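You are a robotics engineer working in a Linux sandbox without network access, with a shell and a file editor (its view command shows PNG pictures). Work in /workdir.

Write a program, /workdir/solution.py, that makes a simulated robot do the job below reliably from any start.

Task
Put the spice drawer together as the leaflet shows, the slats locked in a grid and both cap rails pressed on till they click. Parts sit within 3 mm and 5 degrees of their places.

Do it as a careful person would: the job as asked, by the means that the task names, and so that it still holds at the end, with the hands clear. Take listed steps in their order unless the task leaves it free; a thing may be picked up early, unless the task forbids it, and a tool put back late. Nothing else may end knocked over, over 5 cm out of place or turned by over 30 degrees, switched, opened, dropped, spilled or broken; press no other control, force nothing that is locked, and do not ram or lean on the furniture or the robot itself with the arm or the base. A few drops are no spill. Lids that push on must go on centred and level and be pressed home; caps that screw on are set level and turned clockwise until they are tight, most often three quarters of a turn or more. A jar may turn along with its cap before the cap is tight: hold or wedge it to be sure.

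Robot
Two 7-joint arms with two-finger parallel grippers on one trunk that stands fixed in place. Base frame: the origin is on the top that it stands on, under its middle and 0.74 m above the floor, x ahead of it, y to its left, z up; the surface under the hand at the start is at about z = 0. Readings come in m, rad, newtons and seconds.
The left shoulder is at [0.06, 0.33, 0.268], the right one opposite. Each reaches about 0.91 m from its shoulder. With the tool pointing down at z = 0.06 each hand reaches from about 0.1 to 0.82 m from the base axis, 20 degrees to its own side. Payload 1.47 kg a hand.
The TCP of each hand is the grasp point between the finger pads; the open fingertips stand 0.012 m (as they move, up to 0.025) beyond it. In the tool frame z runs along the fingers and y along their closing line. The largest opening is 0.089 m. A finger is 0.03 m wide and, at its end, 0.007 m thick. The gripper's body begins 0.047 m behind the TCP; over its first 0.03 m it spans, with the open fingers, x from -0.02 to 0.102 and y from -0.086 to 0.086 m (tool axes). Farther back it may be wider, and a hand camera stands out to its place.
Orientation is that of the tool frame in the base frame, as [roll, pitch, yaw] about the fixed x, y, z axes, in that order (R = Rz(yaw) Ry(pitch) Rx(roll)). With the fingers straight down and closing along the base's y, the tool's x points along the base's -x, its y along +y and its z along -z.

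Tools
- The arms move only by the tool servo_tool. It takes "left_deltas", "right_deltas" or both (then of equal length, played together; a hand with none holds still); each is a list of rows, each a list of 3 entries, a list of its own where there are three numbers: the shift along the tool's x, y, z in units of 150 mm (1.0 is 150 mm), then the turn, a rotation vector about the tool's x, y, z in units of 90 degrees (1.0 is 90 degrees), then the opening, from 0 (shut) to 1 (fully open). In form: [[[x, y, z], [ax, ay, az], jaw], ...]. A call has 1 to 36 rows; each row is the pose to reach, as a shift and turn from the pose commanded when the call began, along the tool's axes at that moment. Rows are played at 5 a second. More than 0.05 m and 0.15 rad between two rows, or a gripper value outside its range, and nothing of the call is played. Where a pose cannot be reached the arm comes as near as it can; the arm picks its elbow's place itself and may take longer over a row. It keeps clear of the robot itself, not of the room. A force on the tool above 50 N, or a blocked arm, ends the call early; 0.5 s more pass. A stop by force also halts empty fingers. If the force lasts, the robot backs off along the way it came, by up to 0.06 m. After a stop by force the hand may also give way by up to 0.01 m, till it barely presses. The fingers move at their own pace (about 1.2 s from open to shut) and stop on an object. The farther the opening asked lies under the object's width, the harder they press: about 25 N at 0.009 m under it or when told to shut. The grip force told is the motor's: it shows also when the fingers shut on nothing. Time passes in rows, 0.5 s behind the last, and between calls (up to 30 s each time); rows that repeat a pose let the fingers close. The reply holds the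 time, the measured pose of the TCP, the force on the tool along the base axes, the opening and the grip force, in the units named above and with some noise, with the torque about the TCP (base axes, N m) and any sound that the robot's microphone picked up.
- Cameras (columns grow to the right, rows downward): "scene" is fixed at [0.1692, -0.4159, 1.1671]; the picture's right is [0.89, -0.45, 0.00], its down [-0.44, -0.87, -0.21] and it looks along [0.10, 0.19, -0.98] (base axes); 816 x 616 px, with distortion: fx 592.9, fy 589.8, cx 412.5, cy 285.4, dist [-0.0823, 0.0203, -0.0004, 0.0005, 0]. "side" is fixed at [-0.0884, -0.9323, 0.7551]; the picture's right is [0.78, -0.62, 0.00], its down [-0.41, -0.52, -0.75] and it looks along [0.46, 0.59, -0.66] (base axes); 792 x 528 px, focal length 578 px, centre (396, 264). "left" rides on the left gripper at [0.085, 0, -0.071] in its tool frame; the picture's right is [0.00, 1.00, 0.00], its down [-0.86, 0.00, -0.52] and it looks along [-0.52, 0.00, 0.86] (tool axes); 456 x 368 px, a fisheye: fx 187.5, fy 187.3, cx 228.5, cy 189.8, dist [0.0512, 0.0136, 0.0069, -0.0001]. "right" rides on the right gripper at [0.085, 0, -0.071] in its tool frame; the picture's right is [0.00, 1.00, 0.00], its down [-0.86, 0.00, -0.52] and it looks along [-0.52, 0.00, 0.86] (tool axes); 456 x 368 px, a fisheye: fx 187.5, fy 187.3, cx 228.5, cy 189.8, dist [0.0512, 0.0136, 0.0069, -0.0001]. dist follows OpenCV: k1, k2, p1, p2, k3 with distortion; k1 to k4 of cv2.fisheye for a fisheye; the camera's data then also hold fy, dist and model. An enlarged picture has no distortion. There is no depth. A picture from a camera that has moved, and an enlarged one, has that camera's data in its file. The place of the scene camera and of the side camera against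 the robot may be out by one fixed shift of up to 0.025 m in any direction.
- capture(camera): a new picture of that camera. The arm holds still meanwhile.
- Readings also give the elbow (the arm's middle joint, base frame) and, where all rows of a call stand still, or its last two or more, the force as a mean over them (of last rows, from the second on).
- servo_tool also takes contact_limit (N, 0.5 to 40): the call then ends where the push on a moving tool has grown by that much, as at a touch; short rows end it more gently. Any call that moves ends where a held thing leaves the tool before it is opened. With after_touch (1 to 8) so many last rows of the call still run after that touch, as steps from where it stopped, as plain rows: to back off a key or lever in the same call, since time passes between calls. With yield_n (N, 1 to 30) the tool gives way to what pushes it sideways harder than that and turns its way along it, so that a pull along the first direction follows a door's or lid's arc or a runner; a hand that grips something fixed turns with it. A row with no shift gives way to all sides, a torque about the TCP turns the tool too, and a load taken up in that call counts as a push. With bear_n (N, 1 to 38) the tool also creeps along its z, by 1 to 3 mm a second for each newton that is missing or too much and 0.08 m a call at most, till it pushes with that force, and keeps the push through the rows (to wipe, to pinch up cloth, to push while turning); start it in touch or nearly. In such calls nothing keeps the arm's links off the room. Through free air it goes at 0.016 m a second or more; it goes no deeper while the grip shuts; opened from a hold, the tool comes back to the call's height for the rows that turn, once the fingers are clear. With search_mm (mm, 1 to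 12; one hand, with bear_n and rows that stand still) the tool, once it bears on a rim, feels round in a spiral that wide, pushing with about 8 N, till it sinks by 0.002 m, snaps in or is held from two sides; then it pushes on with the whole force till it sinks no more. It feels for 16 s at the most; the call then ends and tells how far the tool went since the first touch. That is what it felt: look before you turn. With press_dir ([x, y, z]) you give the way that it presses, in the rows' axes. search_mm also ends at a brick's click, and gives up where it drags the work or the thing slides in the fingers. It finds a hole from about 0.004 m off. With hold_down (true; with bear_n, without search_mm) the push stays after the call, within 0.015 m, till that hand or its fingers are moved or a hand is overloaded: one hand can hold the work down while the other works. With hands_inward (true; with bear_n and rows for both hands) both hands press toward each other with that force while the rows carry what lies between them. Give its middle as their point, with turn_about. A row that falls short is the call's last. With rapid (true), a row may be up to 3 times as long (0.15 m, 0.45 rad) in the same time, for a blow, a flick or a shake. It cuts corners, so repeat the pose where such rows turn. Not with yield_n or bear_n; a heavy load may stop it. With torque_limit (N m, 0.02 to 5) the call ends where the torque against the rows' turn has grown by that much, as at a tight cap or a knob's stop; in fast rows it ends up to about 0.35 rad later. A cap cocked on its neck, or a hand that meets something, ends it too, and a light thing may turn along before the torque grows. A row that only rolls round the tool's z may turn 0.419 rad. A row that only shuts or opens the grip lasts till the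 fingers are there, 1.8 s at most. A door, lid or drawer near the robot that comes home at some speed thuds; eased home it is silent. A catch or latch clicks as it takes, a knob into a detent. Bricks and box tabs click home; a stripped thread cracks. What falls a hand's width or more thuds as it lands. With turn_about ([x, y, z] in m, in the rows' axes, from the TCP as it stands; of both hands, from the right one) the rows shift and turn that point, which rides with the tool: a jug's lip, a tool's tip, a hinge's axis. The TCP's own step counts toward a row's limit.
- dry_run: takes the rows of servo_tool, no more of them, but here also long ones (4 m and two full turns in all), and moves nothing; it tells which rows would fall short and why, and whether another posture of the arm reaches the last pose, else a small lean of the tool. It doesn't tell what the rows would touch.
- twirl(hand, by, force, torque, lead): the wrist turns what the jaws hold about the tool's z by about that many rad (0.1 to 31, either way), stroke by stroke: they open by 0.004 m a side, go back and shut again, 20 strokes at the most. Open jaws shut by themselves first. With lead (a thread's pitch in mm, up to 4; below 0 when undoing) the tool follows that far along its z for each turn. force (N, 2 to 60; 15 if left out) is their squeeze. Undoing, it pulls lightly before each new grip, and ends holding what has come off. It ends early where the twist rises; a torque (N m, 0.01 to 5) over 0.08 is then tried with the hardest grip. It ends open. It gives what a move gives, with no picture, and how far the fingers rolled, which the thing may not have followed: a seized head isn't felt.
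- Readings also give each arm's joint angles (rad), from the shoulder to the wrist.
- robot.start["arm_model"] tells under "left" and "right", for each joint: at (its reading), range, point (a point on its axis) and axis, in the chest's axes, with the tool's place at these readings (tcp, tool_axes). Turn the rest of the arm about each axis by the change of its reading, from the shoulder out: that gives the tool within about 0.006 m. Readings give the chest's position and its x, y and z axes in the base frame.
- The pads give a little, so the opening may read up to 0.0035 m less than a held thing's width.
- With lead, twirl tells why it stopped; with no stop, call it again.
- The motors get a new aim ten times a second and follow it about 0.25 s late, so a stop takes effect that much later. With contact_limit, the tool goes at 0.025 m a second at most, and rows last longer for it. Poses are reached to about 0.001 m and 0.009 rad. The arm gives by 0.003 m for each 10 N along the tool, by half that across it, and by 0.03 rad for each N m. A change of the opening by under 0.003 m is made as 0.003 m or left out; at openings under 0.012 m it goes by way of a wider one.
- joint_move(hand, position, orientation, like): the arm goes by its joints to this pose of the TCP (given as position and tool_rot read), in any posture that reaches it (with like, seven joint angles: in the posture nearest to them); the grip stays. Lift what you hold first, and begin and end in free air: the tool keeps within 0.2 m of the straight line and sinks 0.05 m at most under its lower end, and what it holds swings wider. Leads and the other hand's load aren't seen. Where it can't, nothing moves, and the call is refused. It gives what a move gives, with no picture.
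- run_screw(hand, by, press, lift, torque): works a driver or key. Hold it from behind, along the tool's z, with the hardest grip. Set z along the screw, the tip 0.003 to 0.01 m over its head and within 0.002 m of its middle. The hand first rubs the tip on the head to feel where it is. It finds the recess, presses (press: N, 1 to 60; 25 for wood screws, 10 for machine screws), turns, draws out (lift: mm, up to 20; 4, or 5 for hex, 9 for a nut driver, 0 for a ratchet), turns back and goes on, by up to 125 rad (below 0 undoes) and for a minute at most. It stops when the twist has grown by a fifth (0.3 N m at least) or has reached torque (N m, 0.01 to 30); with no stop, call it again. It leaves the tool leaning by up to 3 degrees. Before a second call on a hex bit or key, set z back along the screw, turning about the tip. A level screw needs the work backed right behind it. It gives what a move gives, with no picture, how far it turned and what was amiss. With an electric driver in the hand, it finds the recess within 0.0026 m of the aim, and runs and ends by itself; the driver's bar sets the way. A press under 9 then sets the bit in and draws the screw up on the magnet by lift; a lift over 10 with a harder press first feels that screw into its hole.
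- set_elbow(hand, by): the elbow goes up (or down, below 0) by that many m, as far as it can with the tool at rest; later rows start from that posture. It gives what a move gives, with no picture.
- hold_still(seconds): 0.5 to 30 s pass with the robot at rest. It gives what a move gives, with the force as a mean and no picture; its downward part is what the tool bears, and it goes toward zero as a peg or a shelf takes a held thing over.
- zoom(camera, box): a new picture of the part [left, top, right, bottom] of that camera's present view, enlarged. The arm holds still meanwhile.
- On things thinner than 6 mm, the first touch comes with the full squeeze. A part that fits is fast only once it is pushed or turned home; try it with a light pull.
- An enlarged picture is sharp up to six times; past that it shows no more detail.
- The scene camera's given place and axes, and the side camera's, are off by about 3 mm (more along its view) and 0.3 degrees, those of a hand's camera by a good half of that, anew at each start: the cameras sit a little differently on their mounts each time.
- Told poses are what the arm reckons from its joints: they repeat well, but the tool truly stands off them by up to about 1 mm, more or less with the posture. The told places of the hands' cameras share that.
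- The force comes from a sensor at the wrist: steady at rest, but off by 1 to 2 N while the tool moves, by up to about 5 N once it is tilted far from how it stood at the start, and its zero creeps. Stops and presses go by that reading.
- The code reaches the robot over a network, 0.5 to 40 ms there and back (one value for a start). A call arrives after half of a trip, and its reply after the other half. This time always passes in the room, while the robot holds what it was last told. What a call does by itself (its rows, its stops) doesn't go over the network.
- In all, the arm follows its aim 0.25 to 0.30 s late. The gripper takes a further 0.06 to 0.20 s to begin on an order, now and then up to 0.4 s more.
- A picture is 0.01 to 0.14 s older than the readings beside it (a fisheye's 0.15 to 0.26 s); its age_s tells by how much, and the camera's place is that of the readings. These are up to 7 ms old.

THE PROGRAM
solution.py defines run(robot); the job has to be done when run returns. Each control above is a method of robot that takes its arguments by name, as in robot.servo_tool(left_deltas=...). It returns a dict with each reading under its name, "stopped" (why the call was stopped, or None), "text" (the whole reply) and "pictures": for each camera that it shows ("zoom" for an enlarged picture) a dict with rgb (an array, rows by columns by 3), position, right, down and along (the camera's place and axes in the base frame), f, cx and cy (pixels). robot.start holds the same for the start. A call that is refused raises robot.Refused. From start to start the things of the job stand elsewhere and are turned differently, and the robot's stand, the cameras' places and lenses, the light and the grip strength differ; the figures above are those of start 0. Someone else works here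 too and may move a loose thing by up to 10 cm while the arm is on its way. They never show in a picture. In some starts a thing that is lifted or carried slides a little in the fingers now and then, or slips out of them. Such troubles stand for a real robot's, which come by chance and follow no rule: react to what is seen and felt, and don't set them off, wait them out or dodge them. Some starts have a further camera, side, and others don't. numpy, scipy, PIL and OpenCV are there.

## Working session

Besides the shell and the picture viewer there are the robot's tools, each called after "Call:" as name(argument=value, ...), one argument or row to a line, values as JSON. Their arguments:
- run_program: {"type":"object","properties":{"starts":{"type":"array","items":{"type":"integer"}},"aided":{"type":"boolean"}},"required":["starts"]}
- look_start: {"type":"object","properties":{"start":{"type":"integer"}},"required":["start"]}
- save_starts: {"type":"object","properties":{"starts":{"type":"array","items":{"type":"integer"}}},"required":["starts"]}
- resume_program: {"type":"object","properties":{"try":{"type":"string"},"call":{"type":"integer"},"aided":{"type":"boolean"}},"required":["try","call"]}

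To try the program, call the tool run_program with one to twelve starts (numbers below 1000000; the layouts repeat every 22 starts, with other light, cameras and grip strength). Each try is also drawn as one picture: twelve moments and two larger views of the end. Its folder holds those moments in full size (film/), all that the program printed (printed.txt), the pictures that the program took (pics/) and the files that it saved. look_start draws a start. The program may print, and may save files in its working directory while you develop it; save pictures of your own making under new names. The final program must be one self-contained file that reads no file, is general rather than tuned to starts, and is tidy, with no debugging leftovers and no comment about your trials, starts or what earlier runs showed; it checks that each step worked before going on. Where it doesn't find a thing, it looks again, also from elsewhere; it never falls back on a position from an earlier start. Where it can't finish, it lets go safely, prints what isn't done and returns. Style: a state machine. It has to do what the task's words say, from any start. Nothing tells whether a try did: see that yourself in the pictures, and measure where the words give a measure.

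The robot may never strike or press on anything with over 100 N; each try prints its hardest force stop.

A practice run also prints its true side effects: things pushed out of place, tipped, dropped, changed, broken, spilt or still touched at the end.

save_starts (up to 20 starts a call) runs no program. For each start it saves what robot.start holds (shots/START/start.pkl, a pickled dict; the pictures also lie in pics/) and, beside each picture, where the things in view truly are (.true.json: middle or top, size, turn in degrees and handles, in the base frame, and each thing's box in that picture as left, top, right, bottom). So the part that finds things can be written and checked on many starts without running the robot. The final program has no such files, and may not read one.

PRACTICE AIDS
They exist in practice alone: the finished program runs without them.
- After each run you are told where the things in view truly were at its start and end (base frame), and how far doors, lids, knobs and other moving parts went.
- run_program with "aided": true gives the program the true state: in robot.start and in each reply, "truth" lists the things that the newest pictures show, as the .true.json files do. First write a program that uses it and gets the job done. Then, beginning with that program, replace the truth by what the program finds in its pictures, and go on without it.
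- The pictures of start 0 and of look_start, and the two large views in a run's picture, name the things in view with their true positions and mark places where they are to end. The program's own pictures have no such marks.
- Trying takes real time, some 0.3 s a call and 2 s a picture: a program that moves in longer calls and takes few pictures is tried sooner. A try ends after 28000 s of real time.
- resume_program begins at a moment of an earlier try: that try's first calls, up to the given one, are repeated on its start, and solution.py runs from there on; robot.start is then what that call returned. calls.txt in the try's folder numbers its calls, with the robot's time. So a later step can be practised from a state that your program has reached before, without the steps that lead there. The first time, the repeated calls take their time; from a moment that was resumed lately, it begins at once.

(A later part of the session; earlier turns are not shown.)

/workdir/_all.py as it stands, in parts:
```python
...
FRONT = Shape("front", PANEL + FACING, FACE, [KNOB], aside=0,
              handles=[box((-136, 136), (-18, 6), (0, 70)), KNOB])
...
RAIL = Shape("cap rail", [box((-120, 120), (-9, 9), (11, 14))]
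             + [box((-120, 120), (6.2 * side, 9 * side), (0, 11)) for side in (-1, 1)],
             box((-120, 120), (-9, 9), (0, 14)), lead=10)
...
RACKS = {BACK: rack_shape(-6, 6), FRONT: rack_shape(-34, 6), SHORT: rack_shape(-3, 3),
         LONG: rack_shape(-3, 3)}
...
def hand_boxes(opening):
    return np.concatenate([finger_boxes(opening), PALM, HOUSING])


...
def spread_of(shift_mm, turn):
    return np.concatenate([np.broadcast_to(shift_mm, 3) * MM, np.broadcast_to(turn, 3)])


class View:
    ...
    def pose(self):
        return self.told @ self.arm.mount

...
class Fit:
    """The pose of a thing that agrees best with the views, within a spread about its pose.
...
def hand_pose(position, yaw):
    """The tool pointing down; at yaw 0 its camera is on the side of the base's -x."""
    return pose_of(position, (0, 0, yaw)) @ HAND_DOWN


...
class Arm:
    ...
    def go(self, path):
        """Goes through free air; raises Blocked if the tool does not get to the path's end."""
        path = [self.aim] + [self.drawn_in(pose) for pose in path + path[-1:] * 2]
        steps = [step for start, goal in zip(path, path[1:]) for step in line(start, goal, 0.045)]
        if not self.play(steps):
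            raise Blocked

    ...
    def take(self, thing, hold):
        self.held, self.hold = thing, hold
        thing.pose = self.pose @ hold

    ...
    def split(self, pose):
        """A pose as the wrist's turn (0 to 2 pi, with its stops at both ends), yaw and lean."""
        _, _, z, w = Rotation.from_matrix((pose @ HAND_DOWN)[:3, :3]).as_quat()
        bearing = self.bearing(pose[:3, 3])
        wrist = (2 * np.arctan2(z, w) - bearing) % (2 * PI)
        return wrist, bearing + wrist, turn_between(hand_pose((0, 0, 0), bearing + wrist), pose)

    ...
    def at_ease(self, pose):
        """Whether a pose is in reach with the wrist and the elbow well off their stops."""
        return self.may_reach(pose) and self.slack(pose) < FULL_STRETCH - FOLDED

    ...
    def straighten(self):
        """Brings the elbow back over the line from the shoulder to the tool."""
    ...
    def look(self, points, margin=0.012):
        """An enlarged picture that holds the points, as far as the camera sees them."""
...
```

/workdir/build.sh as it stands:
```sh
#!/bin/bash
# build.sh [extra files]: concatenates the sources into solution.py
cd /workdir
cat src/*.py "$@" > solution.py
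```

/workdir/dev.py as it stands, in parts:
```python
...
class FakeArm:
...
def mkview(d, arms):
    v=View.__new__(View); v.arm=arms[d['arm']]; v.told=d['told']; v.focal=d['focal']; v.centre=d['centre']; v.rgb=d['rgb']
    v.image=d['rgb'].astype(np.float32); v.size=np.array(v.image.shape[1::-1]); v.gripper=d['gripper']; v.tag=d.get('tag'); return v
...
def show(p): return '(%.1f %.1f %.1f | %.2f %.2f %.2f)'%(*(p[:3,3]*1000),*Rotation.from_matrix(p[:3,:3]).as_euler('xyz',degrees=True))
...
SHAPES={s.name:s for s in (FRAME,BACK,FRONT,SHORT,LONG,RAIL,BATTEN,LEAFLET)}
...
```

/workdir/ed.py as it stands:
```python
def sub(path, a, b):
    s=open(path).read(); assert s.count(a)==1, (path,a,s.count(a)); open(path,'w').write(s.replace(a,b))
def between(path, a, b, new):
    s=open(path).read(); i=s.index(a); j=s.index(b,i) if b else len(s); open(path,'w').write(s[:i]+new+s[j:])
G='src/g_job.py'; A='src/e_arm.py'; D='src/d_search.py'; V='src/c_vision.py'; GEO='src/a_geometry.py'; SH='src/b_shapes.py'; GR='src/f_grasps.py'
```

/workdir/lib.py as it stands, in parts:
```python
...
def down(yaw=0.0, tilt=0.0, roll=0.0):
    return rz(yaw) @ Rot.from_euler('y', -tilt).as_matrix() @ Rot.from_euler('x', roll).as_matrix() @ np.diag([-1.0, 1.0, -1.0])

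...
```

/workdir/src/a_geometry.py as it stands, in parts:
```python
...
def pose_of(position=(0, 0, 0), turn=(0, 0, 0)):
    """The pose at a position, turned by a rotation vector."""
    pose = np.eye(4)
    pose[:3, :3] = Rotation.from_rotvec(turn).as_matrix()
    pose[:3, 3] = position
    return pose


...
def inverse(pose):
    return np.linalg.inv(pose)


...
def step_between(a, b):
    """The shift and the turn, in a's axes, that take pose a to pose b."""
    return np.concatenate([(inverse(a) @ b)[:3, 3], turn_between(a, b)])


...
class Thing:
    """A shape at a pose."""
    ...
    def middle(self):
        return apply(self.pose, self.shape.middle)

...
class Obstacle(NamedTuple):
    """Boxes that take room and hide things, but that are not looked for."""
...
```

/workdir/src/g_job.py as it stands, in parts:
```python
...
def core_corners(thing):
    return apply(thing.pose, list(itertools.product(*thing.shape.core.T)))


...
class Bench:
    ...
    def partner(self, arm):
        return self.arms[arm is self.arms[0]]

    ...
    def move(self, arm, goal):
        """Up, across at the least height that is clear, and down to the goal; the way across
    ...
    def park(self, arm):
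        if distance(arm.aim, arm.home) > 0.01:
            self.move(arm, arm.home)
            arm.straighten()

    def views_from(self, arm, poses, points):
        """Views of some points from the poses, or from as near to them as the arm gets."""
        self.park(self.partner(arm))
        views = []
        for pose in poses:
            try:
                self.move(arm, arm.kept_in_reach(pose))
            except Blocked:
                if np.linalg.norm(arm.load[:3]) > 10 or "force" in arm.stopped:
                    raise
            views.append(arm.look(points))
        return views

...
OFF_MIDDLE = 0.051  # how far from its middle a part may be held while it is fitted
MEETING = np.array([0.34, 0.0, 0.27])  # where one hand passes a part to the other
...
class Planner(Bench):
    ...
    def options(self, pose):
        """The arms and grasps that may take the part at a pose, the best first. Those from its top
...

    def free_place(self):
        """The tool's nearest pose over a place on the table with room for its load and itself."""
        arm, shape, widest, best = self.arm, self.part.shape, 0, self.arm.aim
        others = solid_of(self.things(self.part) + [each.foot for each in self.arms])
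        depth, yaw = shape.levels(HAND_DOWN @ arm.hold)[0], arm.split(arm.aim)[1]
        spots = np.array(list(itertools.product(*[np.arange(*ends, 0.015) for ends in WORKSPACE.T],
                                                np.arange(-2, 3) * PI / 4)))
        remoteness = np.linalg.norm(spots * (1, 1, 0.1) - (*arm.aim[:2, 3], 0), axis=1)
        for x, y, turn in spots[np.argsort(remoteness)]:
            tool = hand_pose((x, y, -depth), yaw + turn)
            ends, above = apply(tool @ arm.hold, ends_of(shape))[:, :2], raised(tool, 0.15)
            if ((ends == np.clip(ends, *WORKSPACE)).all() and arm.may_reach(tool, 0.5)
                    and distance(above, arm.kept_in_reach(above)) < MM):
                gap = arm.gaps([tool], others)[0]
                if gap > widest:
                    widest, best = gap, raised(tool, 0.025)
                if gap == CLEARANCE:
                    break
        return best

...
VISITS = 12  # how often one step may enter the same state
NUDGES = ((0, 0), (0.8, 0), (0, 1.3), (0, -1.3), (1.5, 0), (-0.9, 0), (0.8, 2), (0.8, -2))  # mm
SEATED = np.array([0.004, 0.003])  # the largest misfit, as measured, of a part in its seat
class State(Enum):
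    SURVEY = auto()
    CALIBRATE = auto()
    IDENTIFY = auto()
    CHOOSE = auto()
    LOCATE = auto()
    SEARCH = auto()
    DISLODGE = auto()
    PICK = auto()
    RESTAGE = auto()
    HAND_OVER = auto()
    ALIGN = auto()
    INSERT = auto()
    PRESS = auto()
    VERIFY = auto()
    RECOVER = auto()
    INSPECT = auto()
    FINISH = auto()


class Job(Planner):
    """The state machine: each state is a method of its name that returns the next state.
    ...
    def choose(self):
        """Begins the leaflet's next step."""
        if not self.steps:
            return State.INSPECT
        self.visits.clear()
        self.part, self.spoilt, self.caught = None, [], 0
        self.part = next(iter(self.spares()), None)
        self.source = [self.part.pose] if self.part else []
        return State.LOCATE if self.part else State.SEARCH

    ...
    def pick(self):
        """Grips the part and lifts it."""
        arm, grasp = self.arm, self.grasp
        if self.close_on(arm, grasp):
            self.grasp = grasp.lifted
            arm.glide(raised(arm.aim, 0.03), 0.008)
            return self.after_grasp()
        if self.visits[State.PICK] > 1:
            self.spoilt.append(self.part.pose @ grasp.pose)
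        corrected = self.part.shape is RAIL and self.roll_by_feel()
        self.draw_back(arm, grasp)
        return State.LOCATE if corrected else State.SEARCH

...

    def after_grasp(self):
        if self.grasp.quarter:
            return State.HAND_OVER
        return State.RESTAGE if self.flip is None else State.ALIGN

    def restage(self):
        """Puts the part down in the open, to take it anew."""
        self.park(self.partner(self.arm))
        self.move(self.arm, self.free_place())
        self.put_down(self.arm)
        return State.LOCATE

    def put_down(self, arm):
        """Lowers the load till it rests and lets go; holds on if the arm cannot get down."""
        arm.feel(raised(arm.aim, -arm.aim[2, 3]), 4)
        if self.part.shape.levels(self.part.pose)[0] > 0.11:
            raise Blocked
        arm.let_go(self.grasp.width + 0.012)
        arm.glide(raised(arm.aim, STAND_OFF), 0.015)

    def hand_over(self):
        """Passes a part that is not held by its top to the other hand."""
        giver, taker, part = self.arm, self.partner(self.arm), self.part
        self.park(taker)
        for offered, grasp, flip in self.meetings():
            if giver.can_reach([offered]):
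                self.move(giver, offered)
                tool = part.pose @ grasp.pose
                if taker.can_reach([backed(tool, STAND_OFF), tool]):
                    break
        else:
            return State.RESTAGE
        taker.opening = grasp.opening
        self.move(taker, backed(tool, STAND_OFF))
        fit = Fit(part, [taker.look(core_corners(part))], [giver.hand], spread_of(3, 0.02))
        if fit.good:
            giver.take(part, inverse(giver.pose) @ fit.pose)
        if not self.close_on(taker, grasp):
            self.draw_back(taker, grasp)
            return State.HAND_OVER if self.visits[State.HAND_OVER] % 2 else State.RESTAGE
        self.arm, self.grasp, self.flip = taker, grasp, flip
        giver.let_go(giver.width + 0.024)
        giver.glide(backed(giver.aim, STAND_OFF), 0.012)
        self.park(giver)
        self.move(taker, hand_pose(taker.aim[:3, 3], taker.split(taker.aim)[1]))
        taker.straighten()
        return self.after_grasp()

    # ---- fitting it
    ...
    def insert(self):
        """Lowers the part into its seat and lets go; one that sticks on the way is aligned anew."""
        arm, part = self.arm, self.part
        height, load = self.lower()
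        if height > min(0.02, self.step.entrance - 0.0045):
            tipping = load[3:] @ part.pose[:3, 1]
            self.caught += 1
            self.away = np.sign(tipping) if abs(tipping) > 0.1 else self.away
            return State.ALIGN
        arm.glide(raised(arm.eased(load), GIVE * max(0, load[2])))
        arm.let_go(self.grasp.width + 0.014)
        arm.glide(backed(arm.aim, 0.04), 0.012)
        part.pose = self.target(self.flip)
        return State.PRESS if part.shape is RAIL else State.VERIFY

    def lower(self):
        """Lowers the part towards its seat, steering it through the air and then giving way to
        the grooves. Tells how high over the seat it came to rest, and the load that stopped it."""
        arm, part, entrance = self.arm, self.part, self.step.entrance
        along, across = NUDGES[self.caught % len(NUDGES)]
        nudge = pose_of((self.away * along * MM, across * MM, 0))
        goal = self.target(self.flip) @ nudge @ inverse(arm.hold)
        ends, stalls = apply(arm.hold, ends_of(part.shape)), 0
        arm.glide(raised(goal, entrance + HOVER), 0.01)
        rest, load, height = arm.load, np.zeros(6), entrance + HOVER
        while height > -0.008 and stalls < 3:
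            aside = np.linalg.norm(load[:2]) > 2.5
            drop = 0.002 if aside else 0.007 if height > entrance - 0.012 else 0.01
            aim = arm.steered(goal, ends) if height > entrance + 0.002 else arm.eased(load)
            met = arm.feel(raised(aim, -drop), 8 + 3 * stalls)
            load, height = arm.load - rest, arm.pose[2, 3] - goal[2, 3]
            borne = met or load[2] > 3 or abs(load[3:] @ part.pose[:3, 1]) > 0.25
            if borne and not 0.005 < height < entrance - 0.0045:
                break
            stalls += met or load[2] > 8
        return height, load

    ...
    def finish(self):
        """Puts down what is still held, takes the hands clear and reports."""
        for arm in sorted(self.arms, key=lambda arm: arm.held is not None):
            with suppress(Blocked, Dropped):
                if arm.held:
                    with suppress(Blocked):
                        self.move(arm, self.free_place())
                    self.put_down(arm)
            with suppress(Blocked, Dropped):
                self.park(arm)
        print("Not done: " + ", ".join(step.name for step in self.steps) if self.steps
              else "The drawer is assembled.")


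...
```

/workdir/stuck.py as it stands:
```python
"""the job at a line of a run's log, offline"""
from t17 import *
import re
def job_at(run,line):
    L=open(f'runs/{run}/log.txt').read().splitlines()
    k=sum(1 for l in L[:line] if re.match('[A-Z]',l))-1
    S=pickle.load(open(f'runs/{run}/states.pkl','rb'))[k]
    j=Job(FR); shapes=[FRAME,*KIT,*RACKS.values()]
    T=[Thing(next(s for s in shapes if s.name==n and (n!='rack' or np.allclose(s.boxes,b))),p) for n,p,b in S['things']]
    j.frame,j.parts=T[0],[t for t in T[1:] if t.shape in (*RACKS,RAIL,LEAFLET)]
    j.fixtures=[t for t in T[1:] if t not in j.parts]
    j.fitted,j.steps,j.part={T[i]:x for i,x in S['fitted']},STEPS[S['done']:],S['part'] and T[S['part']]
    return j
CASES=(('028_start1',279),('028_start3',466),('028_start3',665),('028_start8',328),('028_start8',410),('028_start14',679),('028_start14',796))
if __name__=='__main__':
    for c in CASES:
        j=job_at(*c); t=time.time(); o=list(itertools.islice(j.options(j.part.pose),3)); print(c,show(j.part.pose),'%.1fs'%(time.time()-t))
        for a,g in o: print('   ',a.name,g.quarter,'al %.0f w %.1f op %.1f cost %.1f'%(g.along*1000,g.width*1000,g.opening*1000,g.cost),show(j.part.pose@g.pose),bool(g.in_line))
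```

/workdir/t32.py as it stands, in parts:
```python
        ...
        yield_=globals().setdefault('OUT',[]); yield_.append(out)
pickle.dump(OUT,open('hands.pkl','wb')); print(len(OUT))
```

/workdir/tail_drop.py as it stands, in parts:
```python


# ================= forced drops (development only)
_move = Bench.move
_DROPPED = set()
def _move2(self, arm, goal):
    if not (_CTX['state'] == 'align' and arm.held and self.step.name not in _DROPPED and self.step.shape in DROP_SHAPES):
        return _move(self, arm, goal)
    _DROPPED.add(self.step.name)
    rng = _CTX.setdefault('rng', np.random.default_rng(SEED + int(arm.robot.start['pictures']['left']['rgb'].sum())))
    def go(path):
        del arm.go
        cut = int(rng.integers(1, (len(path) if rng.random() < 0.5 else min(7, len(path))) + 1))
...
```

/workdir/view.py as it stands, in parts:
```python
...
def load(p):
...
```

```bash
cd /workdir; cat > t33.py <<'E'
from dev import *
H=pickle.load(open('hands.pkl','rb'))
for run,k,d in H:
    arm=FakeArm(d['arm']); arm.mount=d['mount']; v=mkview(d,{d['arm']:arm})
    T=[Thing(SHAPES.get(n) or next(r for r in RACKS.values() if np.allclose(r.boxes,b)),p) for n,p,b in d['things']]
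    part=max((t for t in T if t.shape in (*RACKS,RAIL)),key=lambda t:t.middle[2])
    S=pickle.load(open(run+'/states.pkl','rb')); hold=None
    for s in S:
        if s['state']=='HAND_OVER':
            a=s['arms'][1-['left','right'].index(d['arm'])]
            if a['held'] and s['things'][s['part']][0]==part.shape.name and s['done']<=9:
                tool=part.pose@inverse(a['hold'])
                if abs(tool[2,2]+0.707)<0.05 and (hold is None or True) and np.linalg.norm(tool[:3,3]-MEETING)<0.12: hold=a['hold']; w=s['grasp'][1]
    if hold is None: print(run,k,'?'); continue
    hand=Obstacle(part.pose@inverse(hold),hand_boxes(w)); closing=np.abs(hold[1,:3]); pivot=inverse(hold)[:3,3]
    f0=Fit(part,[v],[hand],spread_of(3,0.02)); 
    f1=Fit(part,[v],[hand],spread_of(5-3.5*closing,0.01+0.12*closing),pivot=pivot)
    pv=pose_of(pivot)
    if not f0.sure or f1.support>f0.support+0.04: print(run[5:],k,part.shape.name,'al %.0f'%(pivot[0]*1000),' | '.join('%.2f %.2f %s'%(f.support,f.end_support,np.round(step_between(part.pose@pv,f.pose@pv)*1000)) for f in (f0,f1)))
E
python t33.py
```

```text
028_start12 38 back panel al 130 0.48 0.43 [  0.  -2.  -1. -15.  -0.  29.] | 0.46 0.39 [-1. -2.  0. -9.  1. 29.]
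028_start14 86 short slat al -80 0.00 0.00 [0. 0. 0. 0. 0. 0.] | 0.00 0.00 [0. 0. 0. 0. 0. 0.]
028_start14 189 short slat al -80 0.26 0.35 [ 1.  4. -0.  8.  4. 26.] | 0.84 0.77 [ 3.  1.  0. -5.  1. 96.]
037_start13 99 long slat al 110 0.43 0.13 [ -1.  -5.  -2.  -8.  -1. -55.] | 0.56 0.29 [ -2.  -0.  -0. -20. -19. -60.]
037_start20 59 short slat al 30 0.49 0.51 [ 0. -2. -1. -1.  4. -2.] | 0.62 0.56 [ 0. -1.  0. -1. 38. -9.]
037_start20 119 long slat al 115 0.62 0.24 [-1.  0.  0.  0. -1.  1.] | 0.63 0.49 [-5.  0.  0. -0.  0.  1.]
037_start20 120 long slat al 115 0.59 0.23 [-1.  0.  0. -0. -2.  2.] | 0.59 0.49 [-5.  0.  0. -0. -0.  2.]
037_start20 121 long slat al 115 0.59 0.23 [-1.  0.  0. -0. -0.  3.] | 0.61 0.49 [-5.  0.  0. -0. -1.  3.]
037_start20 122 long slat al 115 0.56 0.14 [-1.  0. -0.  0. -6.  4.] | 0.56 0.49 [-5.  0. -0.  0. -2.  3.]
037_start20 123 long slat al 115 0.56 0.04 [-1.  1. -0. -0. -4.  5.] | 0.59 0.79 [-3.  7.  0. 12.  2.  7.]
037_start20 124 long slat al 115 0.57 0.19 [-1.  0.  0.  0. -1.  6.] | 0.60 0.81 [0. 7. 0. 8. 3. 6.]
037_start20 126 long slat al 115 0.59 0.48 [-4.  0.  1.  0. -2.  1.] | 0.63 0.86 [-4.  7. -0. 19. -2.  2.]
037_start20 127 long slat al 115 0.56 0.45 [-0.  0.  0. -0. -1.  1.] | 0.57 0.77 [-1.  7. -0. 19. -3.  4.]
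037_start20 128 long slat al 115 0.54 0.48 [ 0.  0. -0.  0. -0.  2.] | 0.54 0.67 [1. 6. 0. 3. 3. 1.]
037_start20 129 long slat al 115 0.56 0.49 [-0. -0. -0.  0.  0. -0.] | 0.59 0.84 [-1.  6.  0. 12.  0.  1.]
037_start3 170 cap rail al -70 0.54 0.48 [ 3. -0. -1. -1.  2. 69.] | 0.67 0.47 [ 3. -1.  0.  0.  3. 86.]
041_start20 0 long slat al 109 0.46 0.19 [ -2.  -0.   0.   4.  -4. -16.] | 0.46 0.20 [ -2.  -0.  -0.   3.  -2. -16.]
041_start20 1 long slat al 109 0.48 0.25 [ -2.   0.  -1.  10.  -2. -13.] | 0.29 0.17 [  4.   6.  -0.   9.  -1. -12.]
041_start20 11 long slat al 69 0.38 0.48 [ -2.   1.  -1. -13.   4.  38.] | 0.76 0.37 [-3. -0. -1.  2.  1. 77.]
046_start46 77 front al 40 0.31 0.37 [ -0.   2.  -4. -16. -14.  -4.] | 0.75 0.55 [ -2.  -2.  -1.   1.   5. 135.]
046_start46 78 front al 40 0.29 0.33 [-2.  2. -0.  6.  8.  4.] | 0.77 0.62 [ -1.  -2.  -2.   6.  -1. 136.]
046_start46 79 front al 40 0.29 0.23 [-2.  2.  0.  7. -6.  1.] | 0.75 0.54 [ -2.  -3.  -2.   2.  -3. 222.]
046_start46 80 front al 40 0.29 0.29 [-2.  3. -0. 11.  7.  6.] | 0.73 0.40 [ -0.  -2.  -1.  -1.  -3. 222.]
046_start46 81 front al 40 0.28 0.26 [-3.  2.  2.  3.  1.  8.] | 0.76 0.57 [ -2.  -3.  -2.   2.  -3. 228.]
046_start46 82 front al 40 0.25 0.27 [-2.  2. -1.  4. 11.  4.] | 0.73 0.44 [  0.  -3.  -1.  -1.  -2. 229.]
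046_start48 52 front al -0 0.61 0.47 [ -3.   2.  -3. -35.  -4.  -6.] | 0.58 0.44 [ -9.   2.  -2. -25.   0.  -7.]
046_start49 45 front al 0 0.29 0.26 [  1.   2.  -3. -14. -16.   6.] | 0.55 0.27 [   0.    0.    1.    5.    8. -120.]
046_start50 141 cap rail al 99 0.66 0.46 [ 0.  1. -2. -1.  7. -5.] | 0.64 0.63 [ 0.  1. -0.  0. -2. -5.]
```

```bash
cd /workdir; python - <<'E'
from ed import *
sub(G,'''        fit = Fit(part, [taker.look(core_corners(part))], [giver.hand], spread_of(3, 0.02))
        if fit.good:
            giver.take(part, inverse(giver.pose) @ fit.pose)
        if not''','''        self.measure_offer(taker.look(core_corners(part)))
        if not''')
sub(G,'''        self.park(giver)
        self.move(taker, hand_pose(taker.aim[:3, 3], taker.split(taker.aim)[1]))
        taker.straighten()
        return self.after_grasp()
''','''        self.set_upright(taker)
        return self.after_grasp()

    def measure_offer(self, view):
        """Finds how the part sits in the fingers that offer it; it may have tipped in them."""
        giver, part, closing = self.arm, self.part, np.abs(self.arm.hold[1, :3])
        fits = [Fit(part, [view], [giver.hand], spread, pivot=inverse(giver.hold)[:3, 3])
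                for spread in (spread_of(3, 0.02), spread_of(5 - 3 * closing, 0.01 + 0.12 * closing))]
        fit = max(fits, key=lambda fit: fit.support)
        if fit.good or fit.support > 0.52:
            giver.take(part, inverse(giver.pose) @ fit.pose)
''')
sub(G,'''    def views_from(self, arm, poses, points):''','''    def set_upright(self, arm):
        """Takes the other arm out of the way and points a tool that leans straight down."""
        self.park(self.partner(arm))
        _, yaw, lean = arm.split(arm.aim)
        if np.linalg.norm(lean) > 0.1:
            self.move(arm, hand_pose(arm.aim[:3, 3], yaw))
            arm.straighten()

    def views_from(self, arm, poses, points):''')
between(G,"    def after_grasp(self):","    def put_down(self",'''    def after_grasp(self):
        if self.grasp.quarter and abs(self.grasp.along) < self.part.shape.aside + OFF_MIDDLE:
            return State.HAND_OVER
        return State.RESTAGE if self.flip is None else State.ALIGN

    def restage(self):
        """Puts the part down in the open, to take it anew: close by, or between the arms."""
        arm = self.arm
        self.park(self.partner(arm))
        if arm.aim[2, 3] > 0.2:
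            self.set_upright(arm)
        near = arm.aim[:2, 3] if self.visits[State.RESTAGE] % 3 else MEETING[:2]
        self.move(arm, self.free_place(near))
        self.put_down(arm)
        return State.LOCATE

''')
sub(G,'''    def free_place(self):
        """The tool's nearest pose over a place on the table with room for its load and itself."""''','''    def free_place(self, near):
        """The tool's pose over the nearest place on the table with room for its load and itself."""''')
sub(G,"(*arm.aim[:2, 3], 0), axis=1)","(*near, 0), axis=1)")
sub(G,"self.move(arm, self.free_place())\n                    self.put_down","self.move(arm, self.free_place(arm.aim[:2, 3]))\n                    self.put_down")
sub(G,"NUDGES = ((0, 0), (0.8, 0), (0, 1.3), (0, -1.3), (1.5, 0), (-0.9, 0), (0.8, 2), (0.8, -2))  # mm","NUDGES = ((0, 0), (0.8, 0), (0, 1.3), (0, -1.3))  # mm along and across, for each try at a seat")
sub(G,"NUDGES[self.caught % len(NUDGES)]","NUDGES[self.caught]")
sub(G,'''            self.away = np.sign(tipping) if abs(tipping) > 0.1 else self.away
            return State.ALIGN
''','''            self.away = np.sign(tipping) if abs(tipping) > 0.1 else self.away
            return State.ALIGN if self.caught < len(NUDGES) else State.RESTAGE
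''')
sub(G,'''"""Lowers the part into its seat and lets go; one that sticks on the way is aligned anew."""''','''"""Lowers the part into its seat and lets go. One that sticks on the way is aligned anew,
        and in the end taken anew."""''')
sub(G,"self.part, self.spoilt, self.caught = None, [], 0","self.part, self.spoilt = None, []")
sub(G,"            self.grasp = grasp.lifted\n","            self.grasp, self.caught = grasp.lifted, 0\n")
E
grep -n "caught" src/g_job.py
```

```text
433:    caught counts how often it stuck on its way in, and away points from the end that did.
439:        self.source, self.misses, self.caught, self.away = [], 0, 0, 1
572:            self.grasp, self.caught = grasp.lifted, 0
693:        doubts = (((0.7 + self.caught, 0.7, 4), 0.015), ((1.5, 1.5, 8), 0.08), ((10, 1, 3), 0.015))
701:                if fit.good or stage == self.caught == 0:
721:            self.caught += 1
723:            return State.ALIGN if self.caught < len(NUDGES) else State.RESTAGE
734:        along, across = NUDGES[self.caught]
```

```bash
cd /workdir; python - <<'E'
from ed import *
sub(G,"NUDGES[self.caught]","NUDGES[self.caught % len(NUDGES)]")
sub(G,"State.ALIGN if self.caught < len(NUDGES) else","State.ALIGN if self.caught % len(NUDGES) else")
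sub(G,'''        self.park(self.partner(arm))
        if arm.aim[2, 3] > 0.2:
            self.set_upright(arm)
        near''','''        self.set_upright(arm)
        near''')
sub(G,'''"""Takes the other arm out of the way and points a tool that leans straight down."""''','''"""Takes the other arm away; a tool that leans high in the air is then pointed down."""''')
sub(G,"if np.linalg.norm(lean) > 0.1:","if np.linalg.norm(lean) > 0.1 and arm.aim[2, 3] > 0.22:")
E
cat >> tail_drop.py <<'E'
_choose3 = Job.choose
Job.choose = lambda j: State.FINISH if 9 - len(j.steps) >= STOP_AFTER else _choose3(j)
STOP_AFTER = 99
E
cat > /tmp/cfg.py <<'E'
SEED, DROP_SHAPES, STOP_AFTER = 21, (FRONT,), 2
E
./build.sh tail_dev.py tail_drop.py /tmp/cfg.py; awk 'length>100' src/*.py; python - <<'E'
from stuck import *
import stuck
for c in CASES+(('046_start46',154),('046_start46',201),('046_start46',227)):
    j=job_at(*c); t=time.time(); o=list(itertools.islice(j.options(j.part.pose),2)); print(c,show(j.part.pose),'%.1fs'%(time.time()-t))
    for a,g in o: print('   ',a.name,g.quarter,'al %.0f w %.1f op %.1f cost %.1f'%(g.along*1000,g.width*1000,g.opening*1000,g.cost),show(j.part.pose@g.pose),bool(g.in_line))
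E
```

```text
                heappush(rated, (cost + 4 * detour + 50 * (not arm.at_ease(tool)), order, arm, grasp))
                for spread in (spread_of(3, 0.02), spread_of(5 - 3 * closing, 0.01 + 0.12 * closing))]
('028_start1', 279) (342.5 12.0 34.7 | -125.62 -0.44 179.97) 3.9s
    left 2 al -70 w 8.2 op 32.2 cost 11.2 (412.6 18.5 42.1 | 134.21 0.44 -0.03) True
    left 2 al -70 w 8.2 op 32.2 cost 11.2 (412.6 18.5 42.1 | -134.21 -0.44 179.97) True
('028_start3', 466) (341.0 -380.9 31.9 | -121.43 -0.49 0.09) 9.1s
('028_start3', 665) (374.8 -374.2 25.2 | 113.21 -0.49 179.90) 3.4s
    right 2 al -70 w 10.6 op 22.6 cost 12.9 (444.8 -380.1 32.8 | -130.40 0.49 -0.10) True
    right 2 al -70 w 9.8 op 33.8 cost 13.0 (444.8 -382.3 34.1 | -130.40 0.49 -0.10) True
('028_start8', 328) (336.1 53.6 26.0 | -90.00 0.16 179.65) 1.8s
    left 1 al -80 w 53.4 op 77.4 cost 13.2 (415.9 28.4 33.5 | 162.81 -0.16 -0.35) False
    left 1 al -90 w 53.4 op 77.4 cost 13.5 (425.9 28.3 33.5 | 162.81 -0.16 -0.35) False
('028_start8', 410) (315.6 -105.4 38.8 | -89.98 15.49 0.68) 4.6s
('028_start14', 679) (324.2 -415.5 20.0 | 90.00 0.06 173.46) 3.7s
('028_start14', 796) (283.7 -411.5 19.6 | -90.00 -0.41 -6.45) 1.7s
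    right 1 al 130 w 54.3 op 60.3 cost 14.9 (415.5 -401.4 35.2 | -171.40 -0.41 -6.45) False
    right 1 al 130 w 53.4 op 77.4 cost 15.1 (415.4 -402.4 30.9 | -162.81 -0.41 -6.45) False
('046_start46', 154) (315.2 -443.0 50.0 | 90.02 -0.02 2.72) 3.5s
('046_start46', 201) (180.6 -467.3 37.5 | 73.24 -1.35 1.90) 0.7s
    right 3 al 80 w 70.0 op 82.0 cost 3.7 (261.1 -495.5 58.5 | 163.24 -1.35 1.90) False
    right 3 al 85 w 70.0 op 82.0 cost 3.8 (266.1 -495.3 58.6 | 163.24 -1.35 1.90) False
('046_start46', 227) (207.0 -494.8 43.8 | 80.60 -2.21 19.25) 0.1s
    right 3 al 10 w 70.0 op 89.0 cost 0.8 (227.2 -523.6 54.2 | 170.60 -2.21 19.25) False
    right 3 al 15 w 70.0 op 89.0 cost 1.0 (232.0 -521.9 54.4 | 170.60 -2.21 19.25) False
```

```bash
cd /workdir; python - <<'E'
from ed import *
sub(G,'''                heappush(rated, (cost + 4 * detour + 50 * (not arm.at_ease(tool)), order, arm, grasp))
''','''                handicap = 4 * detour + 50 * (not arm.at_ease(tool))
                heappush(rated, (cost + handicap, order, arm, grasp))
''')
sub(G,'''        fits = [Fit(part, [view], [giver.hand], spread, pivot=inverse(giver.hold)[:3, 3])
                for spread in (spread_of(3, 0.02), spread_of(5 - 3 * closing, 0.01 + 0.12 * closing))]
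        fit = max(fits, key=lambda fit: fit.support)
''','''        spreads = spread_of(3, 0.02), spread_of(5 - 3 * closing, 0.01 + 0.12 * closing)
        fit = max((Fit(part, [view], [giver.hand], spread, pivot=inverse(giver.hold)[:3, 3])
                   for spread in spreads), key=lambda fit: fit.support)
''')
E
./build.sh tail_dev.py tail_drop.py /tmp/cfg.py; awk 'length>100' src/*.py
```

```text
(no output)
```

Call:
run_program(
  starts=[0,1,2,4,5,6,7,8,9,10],
)

```text
start 0: the program ran to its end; ended at 490 s after 219 calls; force stops 0; side effects: none; picture: runs/047_start0/film.png
truly, at the start (base frame, m): drawer back panel middle [0.33, 0.025, 0.04], turned -180.0 degrees; spice drawer front middle [0.33, -0.499, 0.055], turned 0.0 degrees; short divider slat middle [0.33, 0.078, 0.032], turned 0.0 degrees; short divider slat middle [0.33, 0.126, 0.032], turned 0.0 degrees; short divider slat middle [0.33, 0.174, 0.032], turned 0.0 degrees; long divider slat middle [0.33, -0.385, 0.032], turned 0.0 degrees; long divider slat middle [0.33, -0.433, 0.032], turned 0.0 degrees; cap rail middle [0.39, 0.282, 0.007], turned -108.0 degrees; cap rail middle [0.36, -0.682, 0.007], turned 91.0 degrees; drawer leaflet middle [0.589, -0.135, 0.133], turned -93.0 degrees; drawer frame middle [0.315, -0.18, 0.046], turned -90.0 degrees
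truly, at the end (base frame, m): drawer back panel middle [0.419, -0.179, 0.043], turned 90.0 degrees; spice drawer front middle [0.188, -0.181, 0.058], turned -90.0 degrees; short divider slat middle [0.33, 0.078, 0.032], turned 0.0 degrees; short divider slat middle [0.33, 0.126, 0.032], turned 0.0 degrees; short divider slat middle [0.33, 0.174, 0.032], turned 0.0 degrees; long divider slat middle [0.33, -0.385, 0.032], turned 0.0 degrees; long divider slat middle [0.33, -0.431, 0.032], turned 0.0 degrees; cap rail middle [0.39, 0.282, 0.007], turned -108.0 degrees; cap rail middle [0.36, -0.682, 0.007], turned 91.0 degrees
Not done: the right short slat, the middle short slat, the left short slat, the far long slat, the near long slat, the right cap rail, the left cap rail
extra {'survey': 1, 'identify': 1, 'choose': -8, 'locate': -6, 'pick': -6, 'align': -6, 'insert': -7, 'verify': -7, 'DROPPED': 1, 'search': 1, 'hand_over': 1} t=490 cpu=81

start 1: the program ran to its end; ended at 366 s after 166 calls; force stops 0; side effects: none; picture: runs/047_start1/film.png
truly, at the start (base frame, m): drawer back panel middle [0.33, 0.025, 0.04], turned -180.0 degrees; spice drawer front middle [0.33, -0.499, 0.055], turned 0.0 degrees; short divider slat middle [0.33, 0.078, 0.032], turned 0.0 degrees; short divider slat middle [0.33, 0.126, 0.032], turned 0.0 degrees; short divider slat middle [0.33, 0.174, 0.032], turned 0.0 degrees; long divider slat middle [0.33, -0.385, 0.032], turned 0.0 degrees; long divider slat middle [0.33, -0.433, 0.032], turned 0.0 degrees; cap rail middle [0.319, 0.259, 0.007], turned -79.0 degrees; cap rail middle [0.362, -0.668, 0.007], turned -79.0 degrees; drawer leaflet middle [0.579, -0.139, 0.133], turned -90.0 degrees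; drawer frame middle [0.315, -0.18, 0.046], turned -90.0 degrees
truly, at the end (base frame, m): drawer back panel middle [0.419, -0.181, 0.043], turned 90.0 degrees; spice drawer front middle [0.188, -0.179, 0.058], turned -90.0 degrees; short divider slat middle [0.33, 0.078, 0.032], turned 0.0 degrees; short divider slat middle [0.33, 0.126, 0.032], turned 0.0 degrees; short divider slat middle [0.33, 0.174, 0.032], turned 0.0 degrees; long divider slat middle [0.33, -0.385, 0.032], turned 0.0 degrees; long divider slat middle [0.33, -0.431, 0.032], turned 0.0 degrees; cap rail middle [0.319, 0.259, 0.007], turned -79.0 degrees; cap rail middle [0.362, -0.668, 0.007], turned -79.0 degrees
Not done: the right short slat, the middle short slat, the left short slat, the far long slat, the near long slat, the right cap rail, the left cap rail
extra {'choose': -8, 'locate': -6, 'pick': -6, 'align': -6, 'insert': -7, 'verify': -7, 'DROPPED': 1, 'search': 1} t=366 cpu=64

start 2: the program ran to its end; ended at 418 s after 193 calls; force stops 0; side effects: none; picture: runs/047_start2/film.png
truly, at the start (base frame, m): drawer back panel middle [0.33, 0.025, 0.04], turned -180.0 degrees; spice drawer front middle [0.33, -0.499, 0.055], turned 0.0 degrees; short divider slat middle [0.33, 0.078, 0.032], turned 0.0 degrees; short divider slat middle [0.33, 0.126, 0.032], turned 0.0 degrees; short divider slat middle [0.33, 0.174, 0.032], turned 0.0 degrees; long divider slat middle [0.33, -0.385, 0.032], turned 0.0 degrees; long divider slat middle [0.33, -0.433, 0.032], turned 0.0 degrees; cap rail middle [0.262, 0.3, 0.007], turned -105.0 degrees; cap rail middle [0.255, -0.632, 0.007], turned -112.0 degrees; drawer frame middle [0.315, -0.18, 0.046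], turned -90.0 degrees; drawer leaflet middle [0.585, -0.238, 0.133], turned -91.0 degrees
truly, at the end (base frame, m): drawer back panel middle [0.419, -0.18, 0.043], turned 90.0 degrees; spice drawer front middle [0.188, -0.181, 0.058], turned -90.0 degrees; short divider slat middle [0.33, 0.078, 0.032], turned 0.0 degrees; short divider slat middle [0.33, 0.126, 0.032], turned 0.0 degrees; short divider slat middle [0.33, 0.174, 0.032], turned 0.0 degrees; long divider slat middle [0.33, -0.385, 0.032], turned 0.0 degrees; long divider slat middle [0.33, -0.431, 0.032], turned 0.0 degrees; cap rail middle [0.262, 0.3, 0.007], turned -105.0 degrees; cap rail middle [0.255, -0.632, 0.007], turned -112.0 degrees
Not done: the right short slat, the middle short slat, the left short slat, the far long slat, the near long slat, the right cap rail, the left cap rail
extra {'choose': -8, 'locate': -6, 'pick': -6, 'align': -5, 'insert': -6, 'verify': -7, 'DROPPED': 1, 'search': 1, 'hand_over': 1} t=418 cpu=81

start 4: the program ran to its end; ended at 363 s after 165 calls; force stops 0; side effects: none; picture: runs/047_start4/film.png
truly, at the start (base frame, m): drawer back panel middle [0.33, 0.025, 0.04], turned -180.0 degrees; spice drawer front middle [0.33, -0.499, 0.055], turned 0.0 degrees; short divider slat middle [0.33, 0.078, 0.032], turned 0.0 degrees; short divider slat middle [0.33, 0.126, 0.032], turned 0.0 degrees; short divider slat middle [0.33, 0.174, 0.032], turned 0.0 degrees; long divider slat middle [0.33, -0.385, 0.032], turned 0.0 degrees; long divider slat middle [0.33, -0.433, 0.032], turned 0.0 degrees; cap rail middle [0.291, 0.315, 0.007], turned 123.0 degrees; cap rail middle [0.414, -0.619, 0.007], turned 93.0 degrees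; drawer leaflet middle [0.59, -0.154, 0.133], turned -93.0 degrees; drawer frame middle [0.315, -0.18, 0.046], turned -90.0 degrees
truly, at the end (base frame, m): drawer back panel middle [0.419, -0.181, 0.043], turned 90.0 degrees; spice drawer front middle [0.188, -0.18, 0.058], turned -90.0 degrees; short divider slat middle [0.33, 0.078, 0.032], turned 0.0 degrees; short divider slat middle [0.33, 0.126, 0.032], turned 0.0 degrees; short divider slat middle [0.33, 0.174, 0.032], turned 0.0 degrees; long divider slat middle [0.33, -0.385, 0.032], turned 0.0 degrees; long divider slat middle [0.33, -0.431, 0.032], turned 0.0 degrees; cap rail middle [0.291, 0.315, 0.007], turned 123.0 degrees; cap rail middle [0.414, -0.619, 0.007], turned 93.0 degrees
Not done: the right short slat, the middle short slat, the left short slat, the far long slat, the near long slat, the right cap rail, the left cap rail
extra {'choose': -8, 'locate': -6, 'pick': -6, 'align': -6, 'insert': -7, 'verify': -7, 'DROPPED': 1, 'search': 1} t=363 cpu=60

start 5: the program ran to its end; ended at 486 s after 223 calls; force stops 0; side effects: none; picture: runs/047_start5/film.png
truly, at the start (base frame, m): drawer back panel middle [0.33, 0.025, 0.04], turned -180.0 degrees; spice drawer front middle [0.33, -0.499, 0.055], turned 0.0 degrees; short divider slat middle [0.33, 0.078, 0.032], turned 0.0 degrees; short divider slat middle [0.33, 0.126, 0.032], turned 0.0 degrees; short divider slat middle [0.33, 0.174, 0.032], turned 0.0 degrees; long divider slat middle [0.33, -0.385, 0.032], turned 0.0 degrees; long divider slat middle [0.33, -0.433, 0.032], turned 0.0 degrees; cap rail middle [0.329, 0.277, 0.007], turned 110.0 degrees; cap rail middle [0.31, -0.653, 0.007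], turned 60.0 degrees; drawer frame middle [0.315, -0.18, 0.046], turned -90.0 degrees; drawer leaflet middle [0.592, -0.202, 0.133], turned -87.0 degrees
truly, at the end (base frame, m): drawer back panel middle [0.419, -0.181, 0.043], turned 90.0 degrees; spice drawer front middle [0.188, -0.181, 0.058], turned -90.0 degrees; short divider slat middle [0.33, 0.078, 0.032], turned 0.0 degrees; short divider slat middle [0.33, 0.126, 0.032], turned 0.0 degrees; short divider slat middle [0.33, 0.174, 0.032], turned 0.0 degrees; long divider slat middle [0.33, -0.385, 0.032], turned 0.0 degrees; long divider slat middle [0.33, -0.433, 0.032], turned 0.0 degrees; cap rail middle [0.329, 0.277, 0.007], turned 110.0 degrees; cap rail middle [0.31, -0.653, 0.007], turned 60.0 degrees
Not done: the right short slat, the middle short slat, the left short slat, the far long slat, the near long slat, the right cap rail, the left cap rail
extra {'choose': -8, 'locate': -5, 'pick': -5, 'align': -6, 'insert': -7, 'verify': -7, 'DROPPED': 2, 'search': 2, 'hand_over': 2, 'restage': 1} t=486 cpu=76

start 6: the program ran to its end; ended at 364 s after 164 calls; force stops 0; side effects: none; picture: runs/047_start6/film.png
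truly, at the start (base frame, m): drawer back panel middle [0.33, 0.025, 0.04], turned 180.0 degrees; spice drawer front middle [0.33, -0.499, 0.055], turned 0.0 degrees; short divider slat middle [0.33, 0.078, 0.032], turned 0.0 degrees; short divider slat middle [0.33, 0.126, 0.032], turned 0.0 degrees; short divider slat middle [0.33, 0.174, 0.032], turned 0.0 degrees; long divider slat middle [0.33, -0.385, 0.032], turned 0.0 degrees; long divider slat middle [0.33, -0.433, 0.032], turned 0.0 degrees; cap rail middle [0.383, 0.297, 0.007], turned 116.0 degrees; cap rail middle [0.316, -0.663, 0.007], turned -70.0 degrees; drawer frame middle [0.315, -0.18, 0.046], turned -90.0 degrees; drawer leaflet middle [0.605, -0.186, 0.133], turned -87.0 degrees
truly, at the end (base frame, m): drawer back panel middle [0.419, -0.181, 0.043], turned 90.0 degrees; spice drawer front middle [0.188, -0.18, 0.058], turned -90.0 degrees; short divider slat middle [0.33, 0.078, 0.032], turned 0.0 degrees; short divider slat middle [0.33, 0.126, 0.032], turned 0.0 degrees; short divider slat middle [0.33, 0.174, 0.032], turned 0.0 degrees; long divider slat middle [0.33, -0.385, 0.032], turned 0.0 degrees; long divider slat middle [0.33, -0.433, 0.032], turned 0.0 degrees; cap rail middle [0.383, 0.297, 0.007], turned 116.0 degrees; cap rail middle [0.316, -0.663, 0.007], turned -70.0 degrees
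Not done: the right short slat, the middle short slat, the left short slat, the far long slat, the near long slat, the right cap rail, the left cap rail
extra {'choose': -8, 'locate': -6, 'pick': -6, 'align': -6, 'insert': -7, 'verify': -7, 'DROPPED': 1, 'search': 1} t=364 cpu=58

start 7: the program ran to its end; ended at 367 s after 165 calls; force stops 0; side effects: none; picture: runs/047_start7/film.png
truly, at the start (base frame, m): drawer back panel middle [0.33, 0.025, 0.04], turned -180.0 degrees; spice drawer front middle [0.33, -0.499, 0.055], turned 0.0 degrees; short divider slat middle [0.33, 0.078, 0.032], turned 0.0 degrees; short divider slat middle [0.33, 0.126, 0.032], turned 0.0 degrees; short divider slat middle [0.33, 0.174, 0.032], turned 0.0 degrees; long divider slat middle [0.33, -0.385, 0.032], turned 0.0 degrees; long divider slat middle [0.33, -0.433, 0.032], turned 0.0 degrees; cap rail middle [0.245, 0.27, 0.007], turned 85.0 degrees; cap rail middle [0.261, -0.637, 0.007], turned 87.0 degrees; drawer leaflet middle [0.591, -0.107, 0.133], turned -88.0 degrees; drawer frame middle [0.315, -0.18, 0.046], turned -90.0 degrees
truly, at the end (base frame, m): drawer back panel middle [0.419, -0.181, 0.043], turned 90.0 degrees; spice drawer front middle [0.188, -0.18, 0.058], turned -90.0 degrees; short divider slat middle [0.33, 0.078, 0.032], turned 0.0 degrees; short divider slat middle [0.33, 0.126, 0.032], turned 0.0 degrees; short divider slat middle [0.33, 0.174, 0.032], turned 0.0 degrees; long divider slat middle [0.33, -0.385, 0.032], turned 0.0 degrees; long divider slat middle [0.33, -0.433, 0.032], turned 0.0 degrees; cap rail middle [0.245, 0.27, 0.007], turned 85.0 degrees; cap rail middle [0.261, -0.637, 0.007],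 turned 87.0 degrees
Not done: the right short slat, the middle short slat, the left short slat, the far long slat, the near long slat, the right cap rail, the left cap rail
extra {'choose': -8, 'locate': -6, 'pick': -6, 'align': -6, 'insert': -7, 'verify': -7, 'DROPPED': 1, 'search': 1} t=367 cpu=72

start 8: the program ran to its end; ended at 415 s after 186 calls; force stops 0; side effects: none; picture: runs/047_start8/film.png
truly, at the start (base frame, m): drawer back panel middle [0.33, 0.025, 0.04], turned 180.0 degrees; spice drawer front middle [0.33, -0.499, 0.055], turned 0.0 degrees; short divider slat middle [0.33, 0.078, 0.032], turned 0.0 degrees; short divider slat middle [0.33, 0.126, 0.032], turned 0.0 degrees; short divider slat middle [0.33, 0.174, 0.032], turned 0.0 degrees; long divider slat middle [0.33, -0.385, 0.032], turned 0.0 degrees; long divider slat middle [0.33, -0.433, 0.032], turned 0.0 degrees; cap rail middle [0.35, 0.315, 0.007], turned 91.0 degrees; cap rail middle [0.337, -0.668, 0.007], turned -59.0 degrees; drawer leaflet middle [0.586, -0.13, 0.133], turned -91.0 degrees; drawer frame middle [0.315, -0.18, 0.046], turned -90.0 degrees
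truly, at the end (base frame, m): drawer back panel middle [0.419, -0.18, 0.043], turned 90.0 degrees; spice drawer front middle [0.188, -0.181, 0.058], turned -90.0 degrees; short divider slat middle [0.33, 0.078, 0.032], turned 0.0 degrees; short divider slat middle [0.33, 0.126, 0.032], turned 0.0 degrees; short divider slat middle [0.33, 0.174, 0.032], turned 0.0 degrees; long divider slat middle [0.33, -0.383, 0.033], turned 0.0 degrees; long divider slat middle [0.311, -0.412, 0.028], turned 0.0 degrees; cap rail middle [0.35, 0.315, 0.007], turned 91.0 degrees; cap rail middle [0.337, -0.668, 0.007], turned -59.0 degrees
Not done: the right short slat, the middle short slat, the left short slat, the far long slat, the near long slat, the right cap rail, the left cap rail
extra {'choose': -8, 'locate': -6, 'pick': -6, 'align': -6, 'insert': -7, 'verify': -7, 'DROPPED': 1, 'search': 1, 'hand_over': 1} t=415 cpu=86

start 9: the program ran to its end; ended at 404 s after 185 calls; force stops 0; side effects: none; picture: runs/047_start9/film.png
truly, at the start (base frame, m): drawer back panel middle [0.33, 0.025, 0.04], turned 180.0 degrees; spice drawer front middle [0.33, -0.499, 0.055], turned 0.0 degrees; short divider slat middle [0.33, 0.078, 0.032], turned 0.0 degrees; short divider slat middle [0.33, 0.126, 0.032], turned 0.0 degrees; short divider slat middle [0.33, 0.174, 0.032], turned 0.0 degrees; long divider slat middle [0.33, -0.385, 0.032], turned 0.0 degrees; long divider slat middle [0.33, -0.433, 0.032], turned 0.0 degrees; cap rail middle [0.33, 0.326, 0.007], turned -109.0 degrees; cap rail middle [0.255, -0.63, 0.007], turned -98.0 degrees; drawer leaflet middle [0.59, -0.069, 0.133], turned -88.0 degrees; drawer frame middle [0.315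, -0.18, 0.046], turned -90.0 degrees
truly, at the end (base frame, m): drawer back panel middle [0.419, -0.18, 0.043], turned 90.0 degrees; spice drawer front middle [0.188, -0.181, 0.058], turned -90.0 degrees; short divider slat middle [0.33, 0.078, 0.032], turned 0.0 degrees; short divider slat middle [0.33, 0.126, 0.032], turned 0.0 degrees; short divider slat middle [0.33, 0.174, 0.032], turned 0.0 degrees; long divider slat middle [0.33, -0.385, 0.032], turned 0.0 degrees; long divider slat middle [0.33, -0.431, 0.032], turned 0.0 degrees; cap rail middle [0.33, 0.326, 0.007], turned -109.0 degrees; cap rail middle [0.255, -0.63, 0.007], turned -98.0 degrees
Not done: the right short slat, the middle short slat, the left short slat, the far long slat, the near long slat, the right cap rail, the left cap rail
extra {'choose': -8, 'locate': -6, 'pick': -6, 'align': -6, 'insert': -7, 'verify': -7, 'DROPPED': 1, 'search': 1, 'hand_over': 1} t=404 cpu=60

start 10: the program ran to its end; ended at 527 s after 238 calls; force stops 0; side effects: none; picture: runs/047_start10/film.png
truly, at the start (base frame, m): drawer back panel middle [0.33, 0.025, 0.04], turned -180.0 degrees; spice drawer front middle [0.33, -0.499, 0.055], turned 0.0 degrees; short divider slat middle [0.33, 0.078, 0.032], turned 0.0 degrees; short divider slat middle [0.33, 0.126, 0.032], turned 0.0 degrees; short divider slat middle [0.33, 0.174, 0.032], turned 0.0 degrees; long divider slat middle [0.33, -0.385, 0.032], turned 0.0 degrees; long divider slat middle [0.33, -0.433, 0.032], turned 0.0 degrees; cap rail middle [0.38, 0.284, 0.007], turned -85.0 degrees; cap rail middle [0.3, -0.673, 0.007], turned 38.0 degrees; drawer leaflet middle [0.606, -0.055, 0.133], turned -94.0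 degrees; drawer frame middle [0.315, -0.18, 0.046], turned -90.0 degrees
truly, at the end (base frame, m): drawer back panel middle [0.419, -0.18, 0.043], turned 90.0 degrees; spice drawer front middle [0.189, -0.181, 0.058], turned -90.0 degrees; short divider slat middle [0.33, 0.078, 0.032], turned 0.0 degrees; short divider slat middle [0.33, 0.126, 0.032], turned 0.0 degrees; short divider slat middle [0.33, 0.174, 0.032], turned 0.0 degrees; long divider slat middle [0.33, -0.385, 0.032], turned 0.0 degrees; long divider slat middle [0.331, -0.431, 0.032], turned 0.0 degrees; cap rail middle [0.38, 0.284, 0.007], turned -85.0 degrees; cap rail middle [0.3, -0.673, 0.007], turned 38.0 degrees
Not done: the right short slat, the middle short slat, the left short slat, the far long slat, the near long slat, the right cap rail, the left cap rail
extra {'choose': -8, 'locate': -5, 'pick': -5, 'align': -5, 'DROPPED': 2, 'search': 2, 'hand_over': 2, 'insert': -7, 'verify': -7} t=527 cpu=83
```

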